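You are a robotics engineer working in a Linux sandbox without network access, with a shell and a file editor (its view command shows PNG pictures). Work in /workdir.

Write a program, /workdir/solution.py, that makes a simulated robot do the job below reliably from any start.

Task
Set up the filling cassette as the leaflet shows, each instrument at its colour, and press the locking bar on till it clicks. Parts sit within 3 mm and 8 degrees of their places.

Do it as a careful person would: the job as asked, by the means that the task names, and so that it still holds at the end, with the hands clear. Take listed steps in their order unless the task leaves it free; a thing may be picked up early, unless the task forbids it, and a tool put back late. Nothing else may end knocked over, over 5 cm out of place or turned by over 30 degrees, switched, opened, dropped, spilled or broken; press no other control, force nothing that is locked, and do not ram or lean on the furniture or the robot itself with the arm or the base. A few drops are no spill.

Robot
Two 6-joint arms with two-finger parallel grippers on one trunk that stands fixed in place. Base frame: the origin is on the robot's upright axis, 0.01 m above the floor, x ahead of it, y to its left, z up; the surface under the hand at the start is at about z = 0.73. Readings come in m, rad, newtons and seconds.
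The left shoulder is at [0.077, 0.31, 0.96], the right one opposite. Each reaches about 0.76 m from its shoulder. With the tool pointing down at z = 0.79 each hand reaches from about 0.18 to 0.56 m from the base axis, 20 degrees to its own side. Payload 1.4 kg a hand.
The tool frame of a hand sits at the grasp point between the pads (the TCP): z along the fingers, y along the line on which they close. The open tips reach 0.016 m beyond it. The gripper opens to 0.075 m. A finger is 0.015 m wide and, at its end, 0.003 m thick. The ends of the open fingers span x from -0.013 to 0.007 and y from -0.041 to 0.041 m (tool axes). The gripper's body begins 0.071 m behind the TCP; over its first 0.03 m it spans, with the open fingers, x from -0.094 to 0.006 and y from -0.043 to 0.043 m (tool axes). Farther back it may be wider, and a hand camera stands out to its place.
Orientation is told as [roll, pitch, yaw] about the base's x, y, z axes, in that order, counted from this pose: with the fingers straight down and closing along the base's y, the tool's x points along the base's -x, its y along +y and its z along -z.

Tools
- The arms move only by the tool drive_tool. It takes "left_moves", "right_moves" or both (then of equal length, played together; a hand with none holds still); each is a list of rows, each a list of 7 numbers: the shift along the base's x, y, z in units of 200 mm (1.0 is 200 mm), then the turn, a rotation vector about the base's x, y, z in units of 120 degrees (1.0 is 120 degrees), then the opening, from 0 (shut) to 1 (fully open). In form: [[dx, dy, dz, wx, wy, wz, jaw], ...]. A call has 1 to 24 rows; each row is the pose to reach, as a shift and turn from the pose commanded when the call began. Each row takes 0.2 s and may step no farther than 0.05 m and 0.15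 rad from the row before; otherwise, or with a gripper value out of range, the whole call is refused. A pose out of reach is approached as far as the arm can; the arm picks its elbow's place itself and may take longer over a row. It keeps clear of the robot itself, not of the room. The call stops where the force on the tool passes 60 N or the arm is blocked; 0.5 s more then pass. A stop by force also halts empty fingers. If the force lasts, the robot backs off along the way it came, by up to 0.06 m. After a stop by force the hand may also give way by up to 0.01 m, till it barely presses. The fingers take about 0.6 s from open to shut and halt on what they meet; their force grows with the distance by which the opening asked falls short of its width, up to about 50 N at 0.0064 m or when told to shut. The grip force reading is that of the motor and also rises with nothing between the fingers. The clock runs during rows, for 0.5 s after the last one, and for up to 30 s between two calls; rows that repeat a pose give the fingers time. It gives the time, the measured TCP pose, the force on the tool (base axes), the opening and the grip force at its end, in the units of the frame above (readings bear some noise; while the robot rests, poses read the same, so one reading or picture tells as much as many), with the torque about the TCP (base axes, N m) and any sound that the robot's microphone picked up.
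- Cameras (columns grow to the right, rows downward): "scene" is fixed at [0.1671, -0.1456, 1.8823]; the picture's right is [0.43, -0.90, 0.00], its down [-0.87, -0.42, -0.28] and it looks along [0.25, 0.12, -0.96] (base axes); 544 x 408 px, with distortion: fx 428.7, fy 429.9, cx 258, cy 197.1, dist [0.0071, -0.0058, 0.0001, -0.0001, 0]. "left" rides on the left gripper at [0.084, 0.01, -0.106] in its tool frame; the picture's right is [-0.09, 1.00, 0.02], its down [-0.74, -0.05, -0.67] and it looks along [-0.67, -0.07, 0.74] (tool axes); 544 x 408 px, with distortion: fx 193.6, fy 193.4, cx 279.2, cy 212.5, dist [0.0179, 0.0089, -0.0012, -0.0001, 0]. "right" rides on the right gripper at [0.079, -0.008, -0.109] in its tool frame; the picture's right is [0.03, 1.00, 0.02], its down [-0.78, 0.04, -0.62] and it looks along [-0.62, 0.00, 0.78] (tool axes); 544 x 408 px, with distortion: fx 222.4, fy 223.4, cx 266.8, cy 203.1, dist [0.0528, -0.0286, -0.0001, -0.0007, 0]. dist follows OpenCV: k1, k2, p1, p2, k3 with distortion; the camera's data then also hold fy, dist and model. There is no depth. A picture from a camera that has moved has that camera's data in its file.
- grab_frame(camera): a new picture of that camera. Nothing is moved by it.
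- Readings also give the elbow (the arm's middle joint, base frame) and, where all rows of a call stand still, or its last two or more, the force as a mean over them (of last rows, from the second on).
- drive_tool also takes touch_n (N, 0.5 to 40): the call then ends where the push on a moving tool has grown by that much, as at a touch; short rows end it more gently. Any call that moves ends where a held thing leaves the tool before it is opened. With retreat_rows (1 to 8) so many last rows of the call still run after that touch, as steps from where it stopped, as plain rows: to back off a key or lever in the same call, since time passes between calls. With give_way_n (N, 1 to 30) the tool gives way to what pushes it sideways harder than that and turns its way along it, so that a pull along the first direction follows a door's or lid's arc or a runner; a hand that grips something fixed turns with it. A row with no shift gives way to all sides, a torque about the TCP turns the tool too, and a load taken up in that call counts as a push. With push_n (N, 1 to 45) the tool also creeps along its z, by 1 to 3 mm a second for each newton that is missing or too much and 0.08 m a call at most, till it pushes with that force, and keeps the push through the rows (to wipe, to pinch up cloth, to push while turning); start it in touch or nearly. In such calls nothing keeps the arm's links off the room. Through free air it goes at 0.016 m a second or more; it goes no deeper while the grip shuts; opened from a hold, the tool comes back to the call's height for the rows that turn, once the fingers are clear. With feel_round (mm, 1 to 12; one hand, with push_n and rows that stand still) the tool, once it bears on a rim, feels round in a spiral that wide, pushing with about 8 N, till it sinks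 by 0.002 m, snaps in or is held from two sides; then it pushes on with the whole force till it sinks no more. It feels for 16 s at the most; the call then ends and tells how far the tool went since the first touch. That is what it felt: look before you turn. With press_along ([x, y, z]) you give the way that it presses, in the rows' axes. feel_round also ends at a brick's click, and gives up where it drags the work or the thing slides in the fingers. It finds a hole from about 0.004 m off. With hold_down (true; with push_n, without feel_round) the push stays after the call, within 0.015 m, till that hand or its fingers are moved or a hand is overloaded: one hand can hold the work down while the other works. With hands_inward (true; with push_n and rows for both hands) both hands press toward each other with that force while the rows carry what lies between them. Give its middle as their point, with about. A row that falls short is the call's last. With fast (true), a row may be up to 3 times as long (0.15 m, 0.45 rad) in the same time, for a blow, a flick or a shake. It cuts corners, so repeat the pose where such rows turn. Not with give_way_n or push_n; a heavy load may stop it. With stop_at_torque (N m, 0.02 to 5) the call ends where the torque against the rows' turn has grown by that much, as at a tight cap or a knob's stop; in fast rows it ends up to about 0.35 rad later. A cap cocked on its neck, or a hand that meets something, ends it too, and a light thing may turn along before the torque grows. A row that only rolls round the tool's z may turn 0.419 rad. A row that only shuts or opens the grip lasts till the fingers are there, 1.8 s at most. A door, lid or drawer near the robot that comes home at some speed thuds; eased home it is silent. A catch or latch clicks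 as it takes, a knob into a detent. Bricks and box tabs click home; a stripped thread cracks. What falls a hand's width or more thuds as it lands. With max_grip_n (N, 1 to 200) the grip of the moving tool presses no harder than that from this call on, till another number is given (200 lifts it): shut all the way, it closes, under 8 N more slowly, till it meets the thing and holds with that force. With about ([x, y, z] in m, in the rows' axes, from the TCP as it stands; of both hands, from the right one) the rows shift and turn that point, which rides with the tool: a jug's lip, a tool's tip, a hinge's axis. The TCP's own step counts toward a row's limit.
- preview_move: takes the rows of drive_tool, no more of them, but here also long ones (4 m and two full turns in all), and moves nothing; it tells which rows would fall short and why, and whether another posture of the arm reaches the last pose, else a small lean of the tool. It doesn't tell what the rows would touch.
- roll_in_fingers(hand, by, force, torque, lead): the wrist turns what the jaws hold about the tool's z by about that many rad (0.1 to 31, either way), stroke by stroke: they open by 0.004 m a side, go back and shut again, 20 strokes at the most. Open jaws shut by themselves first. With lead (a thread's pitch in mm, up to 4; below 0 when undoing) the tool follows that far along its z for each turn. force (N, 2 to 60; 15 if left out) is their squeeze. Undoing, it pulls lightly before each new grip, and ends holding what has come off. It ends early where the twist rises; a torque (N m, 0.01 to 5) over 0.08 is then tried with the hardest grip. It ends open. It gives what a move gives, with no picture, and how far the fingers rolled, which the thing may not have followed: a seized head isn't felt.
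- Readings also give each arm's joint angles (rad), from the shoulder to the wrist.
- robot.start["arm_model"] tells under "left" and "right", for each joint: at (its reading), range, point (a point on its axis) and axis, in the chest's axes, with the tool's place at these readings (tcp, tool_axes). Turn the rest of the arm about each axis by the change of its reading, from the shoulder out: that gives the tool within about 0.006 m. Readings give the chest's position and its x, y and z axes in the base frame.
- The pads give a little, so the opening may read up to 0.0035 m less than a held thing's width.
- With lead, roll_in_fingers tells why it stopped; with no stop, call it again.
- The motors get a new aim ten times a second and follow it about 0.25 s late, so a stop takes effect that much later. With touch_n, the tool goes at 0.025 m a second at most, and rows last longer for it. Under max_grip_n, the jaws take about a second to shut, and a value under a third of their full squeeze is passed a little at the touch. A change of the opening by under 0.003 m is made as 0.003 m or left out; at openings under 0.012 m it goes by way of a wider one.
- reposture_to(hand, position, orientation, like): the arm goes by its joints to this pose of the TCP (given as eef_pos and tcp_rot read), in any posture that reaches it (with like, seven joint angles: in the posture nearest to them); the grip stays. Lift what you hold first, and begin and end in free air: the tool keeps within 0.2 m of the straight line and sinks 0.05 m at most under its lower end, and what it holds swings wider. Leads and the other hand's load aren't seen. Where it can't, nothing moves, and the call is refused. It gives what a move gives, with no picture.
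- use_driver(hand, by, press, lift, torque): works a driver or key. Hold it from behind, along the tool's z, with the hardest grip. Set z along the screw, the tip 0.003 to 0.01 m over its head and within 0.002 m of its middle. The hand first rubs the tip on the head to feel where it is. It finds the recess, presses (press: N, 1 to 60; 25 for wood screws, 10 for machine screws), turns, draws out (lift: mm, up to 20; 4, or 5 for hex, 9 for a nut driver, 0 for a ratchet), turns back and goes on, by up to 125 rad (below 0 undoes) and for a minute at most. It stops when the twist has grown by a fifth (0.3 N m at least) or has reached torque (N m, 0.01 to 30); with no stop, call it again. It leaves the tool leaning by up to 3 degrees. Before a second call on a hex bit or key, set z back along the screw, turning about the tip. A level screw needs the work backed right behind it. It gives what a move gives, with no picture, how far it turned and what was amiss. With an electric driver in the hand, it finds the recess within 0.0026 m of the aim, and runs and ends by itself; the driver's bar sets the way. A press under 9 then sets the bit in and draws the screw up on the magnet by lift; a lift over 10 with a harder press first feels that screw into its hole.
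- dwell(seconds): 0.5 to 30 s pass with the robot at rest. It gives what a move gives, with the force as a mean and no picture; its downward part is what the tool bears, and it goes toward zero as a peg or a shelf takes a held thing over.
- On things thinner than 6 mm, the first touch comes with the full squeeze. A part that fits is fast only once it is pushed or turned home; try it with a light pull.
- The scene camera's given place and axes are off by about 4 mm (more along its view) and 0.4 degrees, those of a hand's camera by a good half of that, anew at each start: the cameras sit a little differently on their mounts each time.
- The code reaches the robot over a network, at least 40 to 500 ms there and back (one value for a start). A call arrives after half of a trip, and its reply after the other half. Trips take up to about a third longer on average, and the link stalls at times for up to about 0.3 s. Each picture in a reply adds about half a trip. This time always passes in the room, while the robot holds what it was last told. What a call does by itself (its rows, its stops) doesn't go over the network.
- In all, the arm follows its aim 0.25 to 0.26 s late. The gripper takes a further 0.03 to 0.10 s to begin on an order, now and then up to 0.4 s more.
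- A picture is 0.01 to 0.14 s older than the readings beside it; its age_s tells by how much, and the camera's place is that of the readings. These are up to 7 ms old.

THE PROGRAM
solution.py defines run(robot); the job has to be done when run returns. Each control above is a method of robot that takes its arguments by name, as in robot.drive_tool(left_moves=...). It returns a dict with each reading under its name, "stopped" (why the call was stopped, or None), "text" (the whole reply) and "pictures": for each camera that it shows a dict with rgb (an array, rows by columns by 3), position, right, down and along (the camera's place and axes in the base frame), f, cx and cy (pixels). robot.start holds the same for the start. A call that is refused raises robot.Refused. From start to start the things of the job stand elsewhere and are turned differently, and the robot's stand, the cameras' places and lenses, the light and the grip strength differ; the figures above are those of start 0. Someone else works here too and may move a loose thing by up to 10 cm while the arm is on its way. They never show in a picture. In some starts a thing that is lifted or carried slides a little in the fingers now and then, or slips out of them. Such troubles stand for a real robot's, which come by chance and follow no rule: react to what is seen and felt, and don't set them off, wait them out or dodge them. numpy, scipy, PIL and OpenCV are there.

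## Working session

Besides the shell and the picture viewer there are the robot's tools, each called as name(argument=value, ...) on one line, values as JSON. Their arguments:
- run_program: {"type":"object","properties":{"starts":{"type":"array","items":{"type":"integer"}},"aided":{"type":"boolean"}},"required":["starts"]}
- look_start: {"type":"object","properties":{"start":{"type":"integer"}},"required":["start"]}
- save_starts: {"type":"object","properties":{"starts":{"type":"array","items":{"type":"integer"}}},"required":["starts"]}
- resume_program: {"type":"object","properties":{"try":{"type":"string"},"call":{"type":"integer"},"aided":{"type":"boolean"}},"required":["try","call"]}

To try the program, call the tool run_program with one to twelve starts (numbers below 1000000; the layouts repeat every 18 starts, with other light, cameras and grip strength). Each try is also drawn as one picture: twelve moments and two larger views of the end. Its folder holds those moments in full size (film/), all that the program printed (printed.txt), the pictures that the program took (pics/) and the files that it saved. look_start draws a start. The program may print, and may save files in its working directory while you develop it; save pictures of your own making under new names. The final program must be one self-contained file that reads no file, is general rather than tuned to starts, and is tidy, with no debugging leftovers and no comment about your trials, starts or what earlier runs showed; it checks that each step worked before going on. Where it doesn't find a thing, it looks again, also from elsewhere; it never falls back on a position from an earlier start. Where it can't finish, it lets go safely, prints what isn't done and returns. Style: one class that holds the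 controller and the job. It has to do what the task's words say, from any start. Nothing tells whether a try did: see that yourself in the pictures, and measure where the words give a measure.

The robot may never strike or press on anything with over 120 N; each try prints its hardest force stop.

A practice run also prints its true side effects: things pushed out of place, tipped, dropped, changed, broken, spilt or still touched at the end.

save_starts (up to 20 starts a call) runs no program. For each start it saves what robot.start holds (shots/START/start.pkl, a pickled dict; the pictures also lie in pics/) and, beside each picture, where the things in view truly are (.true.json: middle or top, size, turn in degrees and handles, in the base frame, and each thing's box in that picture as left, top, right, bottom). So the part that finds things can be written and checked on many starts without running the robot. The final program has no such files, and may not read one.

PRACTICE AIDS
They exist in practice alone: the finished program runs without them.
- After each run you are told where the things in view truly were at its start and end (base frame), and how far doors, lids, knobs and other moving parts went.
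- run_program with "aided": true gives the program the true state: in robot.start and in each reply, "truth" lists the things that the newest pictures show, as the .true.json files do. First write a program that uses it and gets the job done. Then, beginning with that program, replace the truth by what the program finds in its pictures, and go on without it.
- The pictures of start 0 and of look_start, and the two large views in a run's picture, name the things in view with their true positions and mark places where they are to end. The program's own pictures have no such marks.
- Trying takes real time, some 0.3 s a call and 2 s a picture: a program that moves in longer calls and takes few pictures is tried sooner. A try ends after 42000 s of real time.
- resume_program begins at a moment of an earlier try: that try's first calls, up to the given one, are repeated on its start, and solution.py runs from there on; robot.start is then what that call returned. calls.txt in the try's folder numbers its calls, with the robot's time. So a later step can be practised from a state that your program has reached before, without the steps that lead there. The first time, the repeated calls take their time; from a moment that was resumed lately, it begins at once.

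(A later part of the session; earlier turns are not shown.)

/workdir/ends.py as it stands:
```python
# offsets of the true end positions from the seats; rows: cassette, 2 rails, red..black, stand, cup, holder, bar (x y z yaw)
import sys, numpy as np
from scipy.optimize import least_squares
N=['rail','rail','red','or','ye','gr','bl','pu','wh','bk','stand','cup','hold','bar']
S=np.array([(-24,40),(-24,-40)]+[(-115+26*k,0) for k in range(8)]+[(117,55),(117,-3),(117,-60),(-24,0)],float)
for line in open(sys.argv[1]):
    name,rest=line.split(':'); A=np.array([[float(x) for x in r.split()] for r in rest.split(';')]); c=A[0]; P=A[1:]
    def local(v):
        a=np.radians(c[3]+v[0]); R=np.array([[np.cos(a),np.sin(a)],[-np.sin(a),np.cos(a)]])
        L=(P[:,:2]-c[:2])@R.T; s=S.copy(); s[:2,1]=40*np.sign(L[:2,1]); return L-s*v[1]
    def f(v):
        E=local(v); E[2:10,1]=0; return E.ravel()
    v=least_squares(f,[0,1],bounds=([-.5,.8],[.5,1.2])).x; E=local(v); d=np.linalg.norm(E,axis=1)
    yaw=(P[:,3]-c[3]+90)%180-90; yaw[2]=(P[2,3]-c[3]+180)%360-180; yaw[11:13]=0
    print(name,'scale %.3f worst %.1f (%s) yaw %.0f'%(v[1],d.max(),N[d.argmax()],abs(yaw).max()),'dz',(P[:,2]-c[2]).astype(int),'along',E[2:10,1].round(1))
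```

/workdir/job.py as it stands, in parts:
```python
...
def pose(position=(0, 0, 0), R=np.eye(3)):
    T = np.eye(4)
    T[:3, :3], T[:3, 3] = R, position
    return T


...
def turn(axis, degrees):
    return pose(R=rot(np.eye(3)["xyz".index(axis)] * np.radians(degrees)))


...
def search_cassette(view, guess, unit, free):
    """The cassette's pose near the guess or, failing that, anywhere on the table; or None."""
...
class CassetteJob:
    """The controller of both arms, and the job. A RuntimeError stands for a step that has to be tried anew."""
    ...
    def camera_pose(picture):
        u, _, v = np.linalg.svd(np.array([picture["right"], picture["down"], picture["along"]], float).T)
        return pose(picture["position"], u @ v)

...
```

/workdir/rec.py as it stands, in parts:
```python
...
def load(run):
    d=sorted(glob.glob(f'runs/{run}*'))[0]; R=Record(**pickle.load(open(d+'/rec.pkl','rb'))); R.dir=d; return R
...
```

View /workdir/runs/058_start359/film.png

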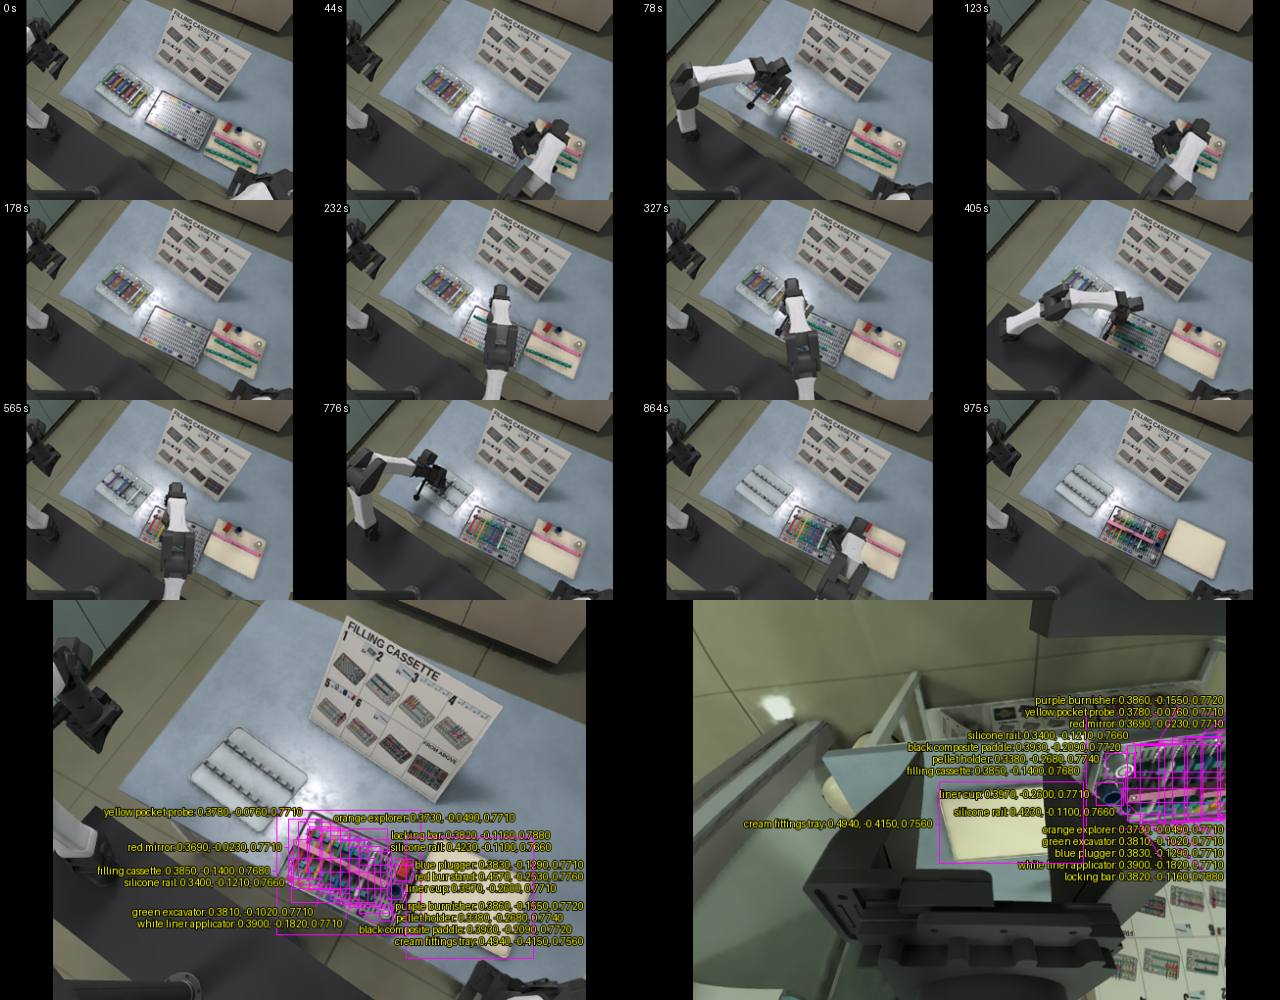

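```bash
cd /workdir && cat runs/058_start359/printed.txt; head -40 runs/058_start359/calls.txt | cut -c1-220; ls runs/058_start359/pics | head -30; echo "359: 385 -140 768 -83;340 -121 766 97;423 -110 766 97;369 -23 771 -83;373 -49 771 -83;378 -76 771 -83;381 -102 771 -83;383 -129 771 -83;386 -155 772 97;390 -182 771 97;393 -209 772 -83;457 -253 776 97;397 -260 771 50;338 -268 774 -8;382 -116 788 97" > etmp.txt; python ends.py etmp.txt
```

```text
The cassette is set up, and the locking bar has clicked.
1 4.0 s drive_tool
2 4.1 s grab_frame
3 8.5 s drive_tool
4 8.6 s grab_frame
5 13.0 s drive_tool
6 13.1 s grab_frame
7 15.6 s drive_tool
8 15.7 s grab_frame
9 18.8 s drive_tool
10 18.9 s grab_frame
11 22.4 s drive_tool
12 22.5 s grab_frame
13 25.0 s drive_tool
14 25.1 s grab_frame
15 28.6 s drive_tool
16 28.7 s grab_frame
17 34.6 s drive_tool
18 35.4 s drive_tool
19 39.4 s drive_tool
20 39.5 s grab_frame
21 44.2 s drive_tool
22 44.3 s grab_frame
23 48.6 s drive_tool
24 48.7 s grab_frame
25 52.6 s drive_tool
26 52.7 s grab_frame
27 57.2 s drive_tool
28 57.2 s grab_frame
29 60.7 s drive_tool
30 60.8 s grab_frame
31 64.3 s drive_tool
32 64.4 s grab_frame
33 68.7 s drive_tool
34 68.8 s grab_frame
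35 73.5 s drive_tool
36 77.8 s drive_tool
37 77.8 s grab_frame
38 80.0 s drive_tool
39 80.0 s grab_frame
40 84.0 s drive_tool
000_left.json
000_left.png
000_right.json
000_right.png
000_scene.json
000_scene.png
002_left.json
002_left.png
005_left.json
005_left.png
007_left.json
007_left.png
010_left.json
010_left.png
012_left.json
012_left.png
015_left.json
015_left.png
017_left.json
017_left.png
020_left.json
020_left.png
025_right.json
025_right.png
028_right.json
028_right.png
030_right.json
030_right.png
033_right.json
033_right.png
359 scale 1.033 worst 1.4 (red) yaw 0 dz [-2 -2  3  3  3  3  3  4  3  4  8  3  6 20] along [-1.2 -0.5  1.1  0.8 -0.6 -0.9 -0.3 -0.7]
```

```bash
cd /workdir && cat > x23.py <<'E'
import glob,json,cv2,numpy as np
d='runs/058_start359'
calls=[l.split() for l in open(d+'/calls.txt') if 'grab' in l]
files=[f for f in sorted(glob.glob(d+'/pics/*.png')) if '/000_' not in f]
ims=[]
for c,f in [(['0','0.0'],d+'/pics/000_left.png')]+list(zip(calls,files))[:11]:
    p=json.load(open(f[:-4]+'.json')); im=cv2.imread(f)
    t='%s s %s cam %s'%(c[1],f.split('/')[-1][4:-4],np.round(p['position'],2))
    print(t); cv2.putText(im,t,(5,20),0,.6,(0,255,255),2); ims.append(im)
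cv2.imwrite('v/x23.png',np.vstack([np.hstack(ims[i:i+4]) for i in (0,4,8)]))
E
python x23.py
```

```text
0.0 s left cam [0.17 0.46 1.07]
4.1 s left cam [0.28 0.1  0.99]
8.6 s left cam [ 0.37 -0.11  0.99]
13.1 s left cam [ 0.23 -0.21  0.94]
15.7 s left cam [ 0.22 -0.08  0.94]
18.9 s left cam [0.35 0.05 0.9 ]
22.5 s left cam [ 0.36 -0.01  0.95]
25.1 s left cam [0.31 0.08 0.94]
28.7 s left cam [0.45 0.13 0.94]
39.5 s right cam [ 0.29 -0.11  1.  ]
44.3 s right cam [ 0.35 -0.4   0.94]
48.7 s right cam [ 0.38 -0.18  1.  ]
```

View /workdir/v/x23.png

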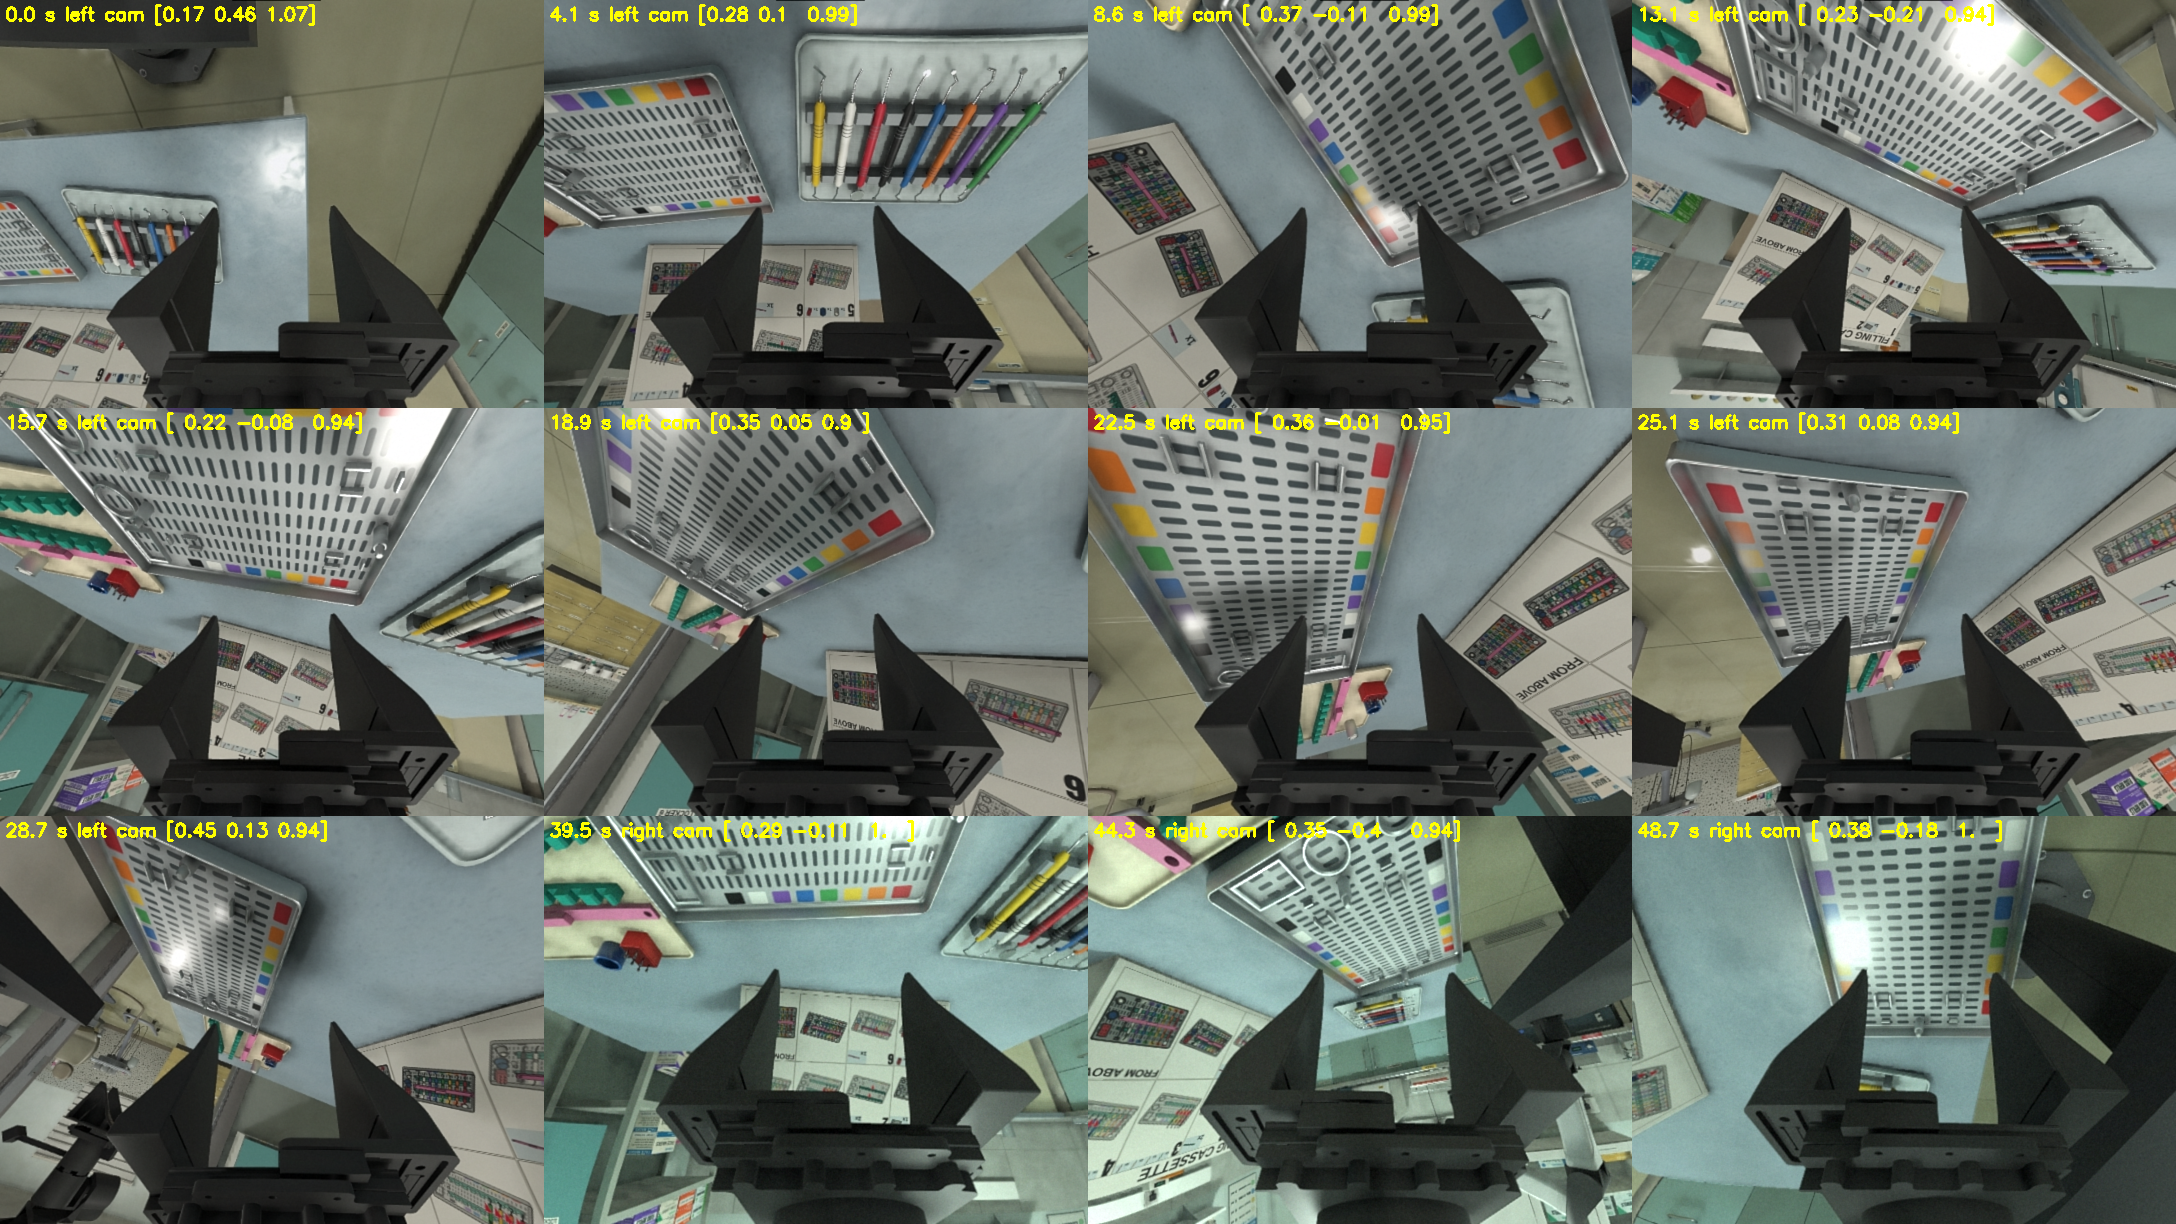

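```bash
cd /workdir && cat > x24.py <<'E'
import glob,json,cv2,sys,numpy as np,solution as S
np.set_printoptions(precision=0,suppress=True)
d='runs/058_start359'
calls=[l.split() for l in open(d+'/calls.txt') if 'grab' in l]
files=[f for f in sorted(glob.glob(d+'/pics/*.png')) if '/000_' not in f]
Ts=[S.pose([.468,-.118,.755])@S.turn('z',-85),S.pose([.385,-.140,.755])@S.turn('z',-83)]
for c,f in zip(calls,files):
    if not float(c[1])<70: continue
    p=json.load(open(f[:-4]+'.json')); rgb=cv2.imread(f)[...,::-1].astype(np.float32)
    fx=p.get('f',p.get('fx')); K=np.array([[fx,0,p['cx']],[0,p.get('fy',fx),p['cy']],[0,0,1]])
    v=S.Record(name='x',K=K,dist=np.array(p['dist']),maps={},camera=S.CassetteJob.camera_pose(p),free=np.ones(rgb.shape[:2],np.float32),rgb=rgb,glare=0,washed=np.zeros(rgb.shape[:2],np.float32))
    M=S.CassetteJob.camera_pose(dict(position=[.084,.01,-.106],right=[-.09,1,.02],down=[-.74,-.05,-.67],along=[-.67,-.07,.74]) if 'left' in f else dict(position=[0.079,-0.008,-0.109],right=[0.03,1,.02],down=[-0.78,0.04,-0.62],along=[-0.62,0,0.78]))
    Fs=[S.search_cassette(v,T,.001033,v.free) for T in Ts]
    print(c[0],c[1],f.split('/')[-1][:5],[None if F is None else F[:3,3]*1e3 for F in Fs],'tcp~',(v.camera@np.linalg.inv(M))[:3,3]*1e3)
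E
python x24.py
```

```text
2 4.1 002_l [array([ 478., -128.,  770.]), array([ 478., -128.,  770.])] tcp~ [387.  97. 908.]
4 8.6 005_l [array([ 409., -151.,  767.]), array([ 409., -151.,  767.])] tcp~ [439. -93. 868.]
6 13.1 007_l [array([ 383., -162.,  770.]), array([ 383., -162.,  770.])] tcp~ [ 345. -161.  882.]
8 15.7 010_l [array([ 386., -159.,  775.]), array([ 386., -159.,  775.])] tcp~ [344. -91. 879.]
10 18.9 012_l [array([ 387., -156.,  766.]), array([ 387., -156.,  766.])] tcp~ [431. -49. 845.]
12 22.5 015_l [array([ 384., -159.,  768.]), array([ 384., -159.,  768.])] tcp~ [414. -90. 859.]
14 25.1 017_l [array([ 388., -157.,  775.]), array([ 388., -157.,  775.])] tcp~ [378. -26. 877.]
16 28.7 020_l [array([ 390., -152.,  760.]), array([ 390., -152.,  760.])] tcp~ [468.  11. 881.]
20 39.5 025_r [array([ 371., -148.,  756.]), array([ 371., -148.,  756.])] tcp~ [397. -99. 923.]
22 44.3 028_r [array([ 374., -140.,  762.]), array([ 374., -140.,  762.])] tcp~ [ 373. -273.  899.]
24 48.7 030_r [array([ 376., -158.,  761.]), array([ 376., -158.,  761.])] tcp~ [ 369. -118.  884.]
26 52.7 033_r [array([ 375., -150.,  741.]), array([ 375., -150.,  741.])] tcp~ [ 305. -196.  861.]
28 57.2 035_r [array([ 376., -146.,  746.]), array([ 376., -146.,  746.])] tcp~ [ 310. -159.  873.]
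30 60.8 038_r [array([ 380., -153.,  760.]), array([ 380., -153.,  760.])] tcp~ [336. -73. 862.]
32 64.4 040_r [array([ 380., -157.,  745.]), array([ 380., -157.,  745.])] tcp~ [ 244. -120.  898.]
34 68.8 043_r [array([ 374., -142.,  756.]), array([ 374., -142.,  756.])] tcp~ [ 367. -167.  942.]
```

```bash
cd /workdir; grep -n -i -E "start [0-9]|trial|debug|open\(|imwrite|pickle|truth|TODO" solution.py; grep -n "^class \|^def run\|print(" solution.py
```

```text
1015:class CassetteJob:
2005:            print("The cassette is set up, and the locking bar has clicked.")
2007:            print(f"Stopped: {error}. Not done: {', '.join(part.name for part in self.parts if not part.seated)}.")
2014:def run(robot):
```

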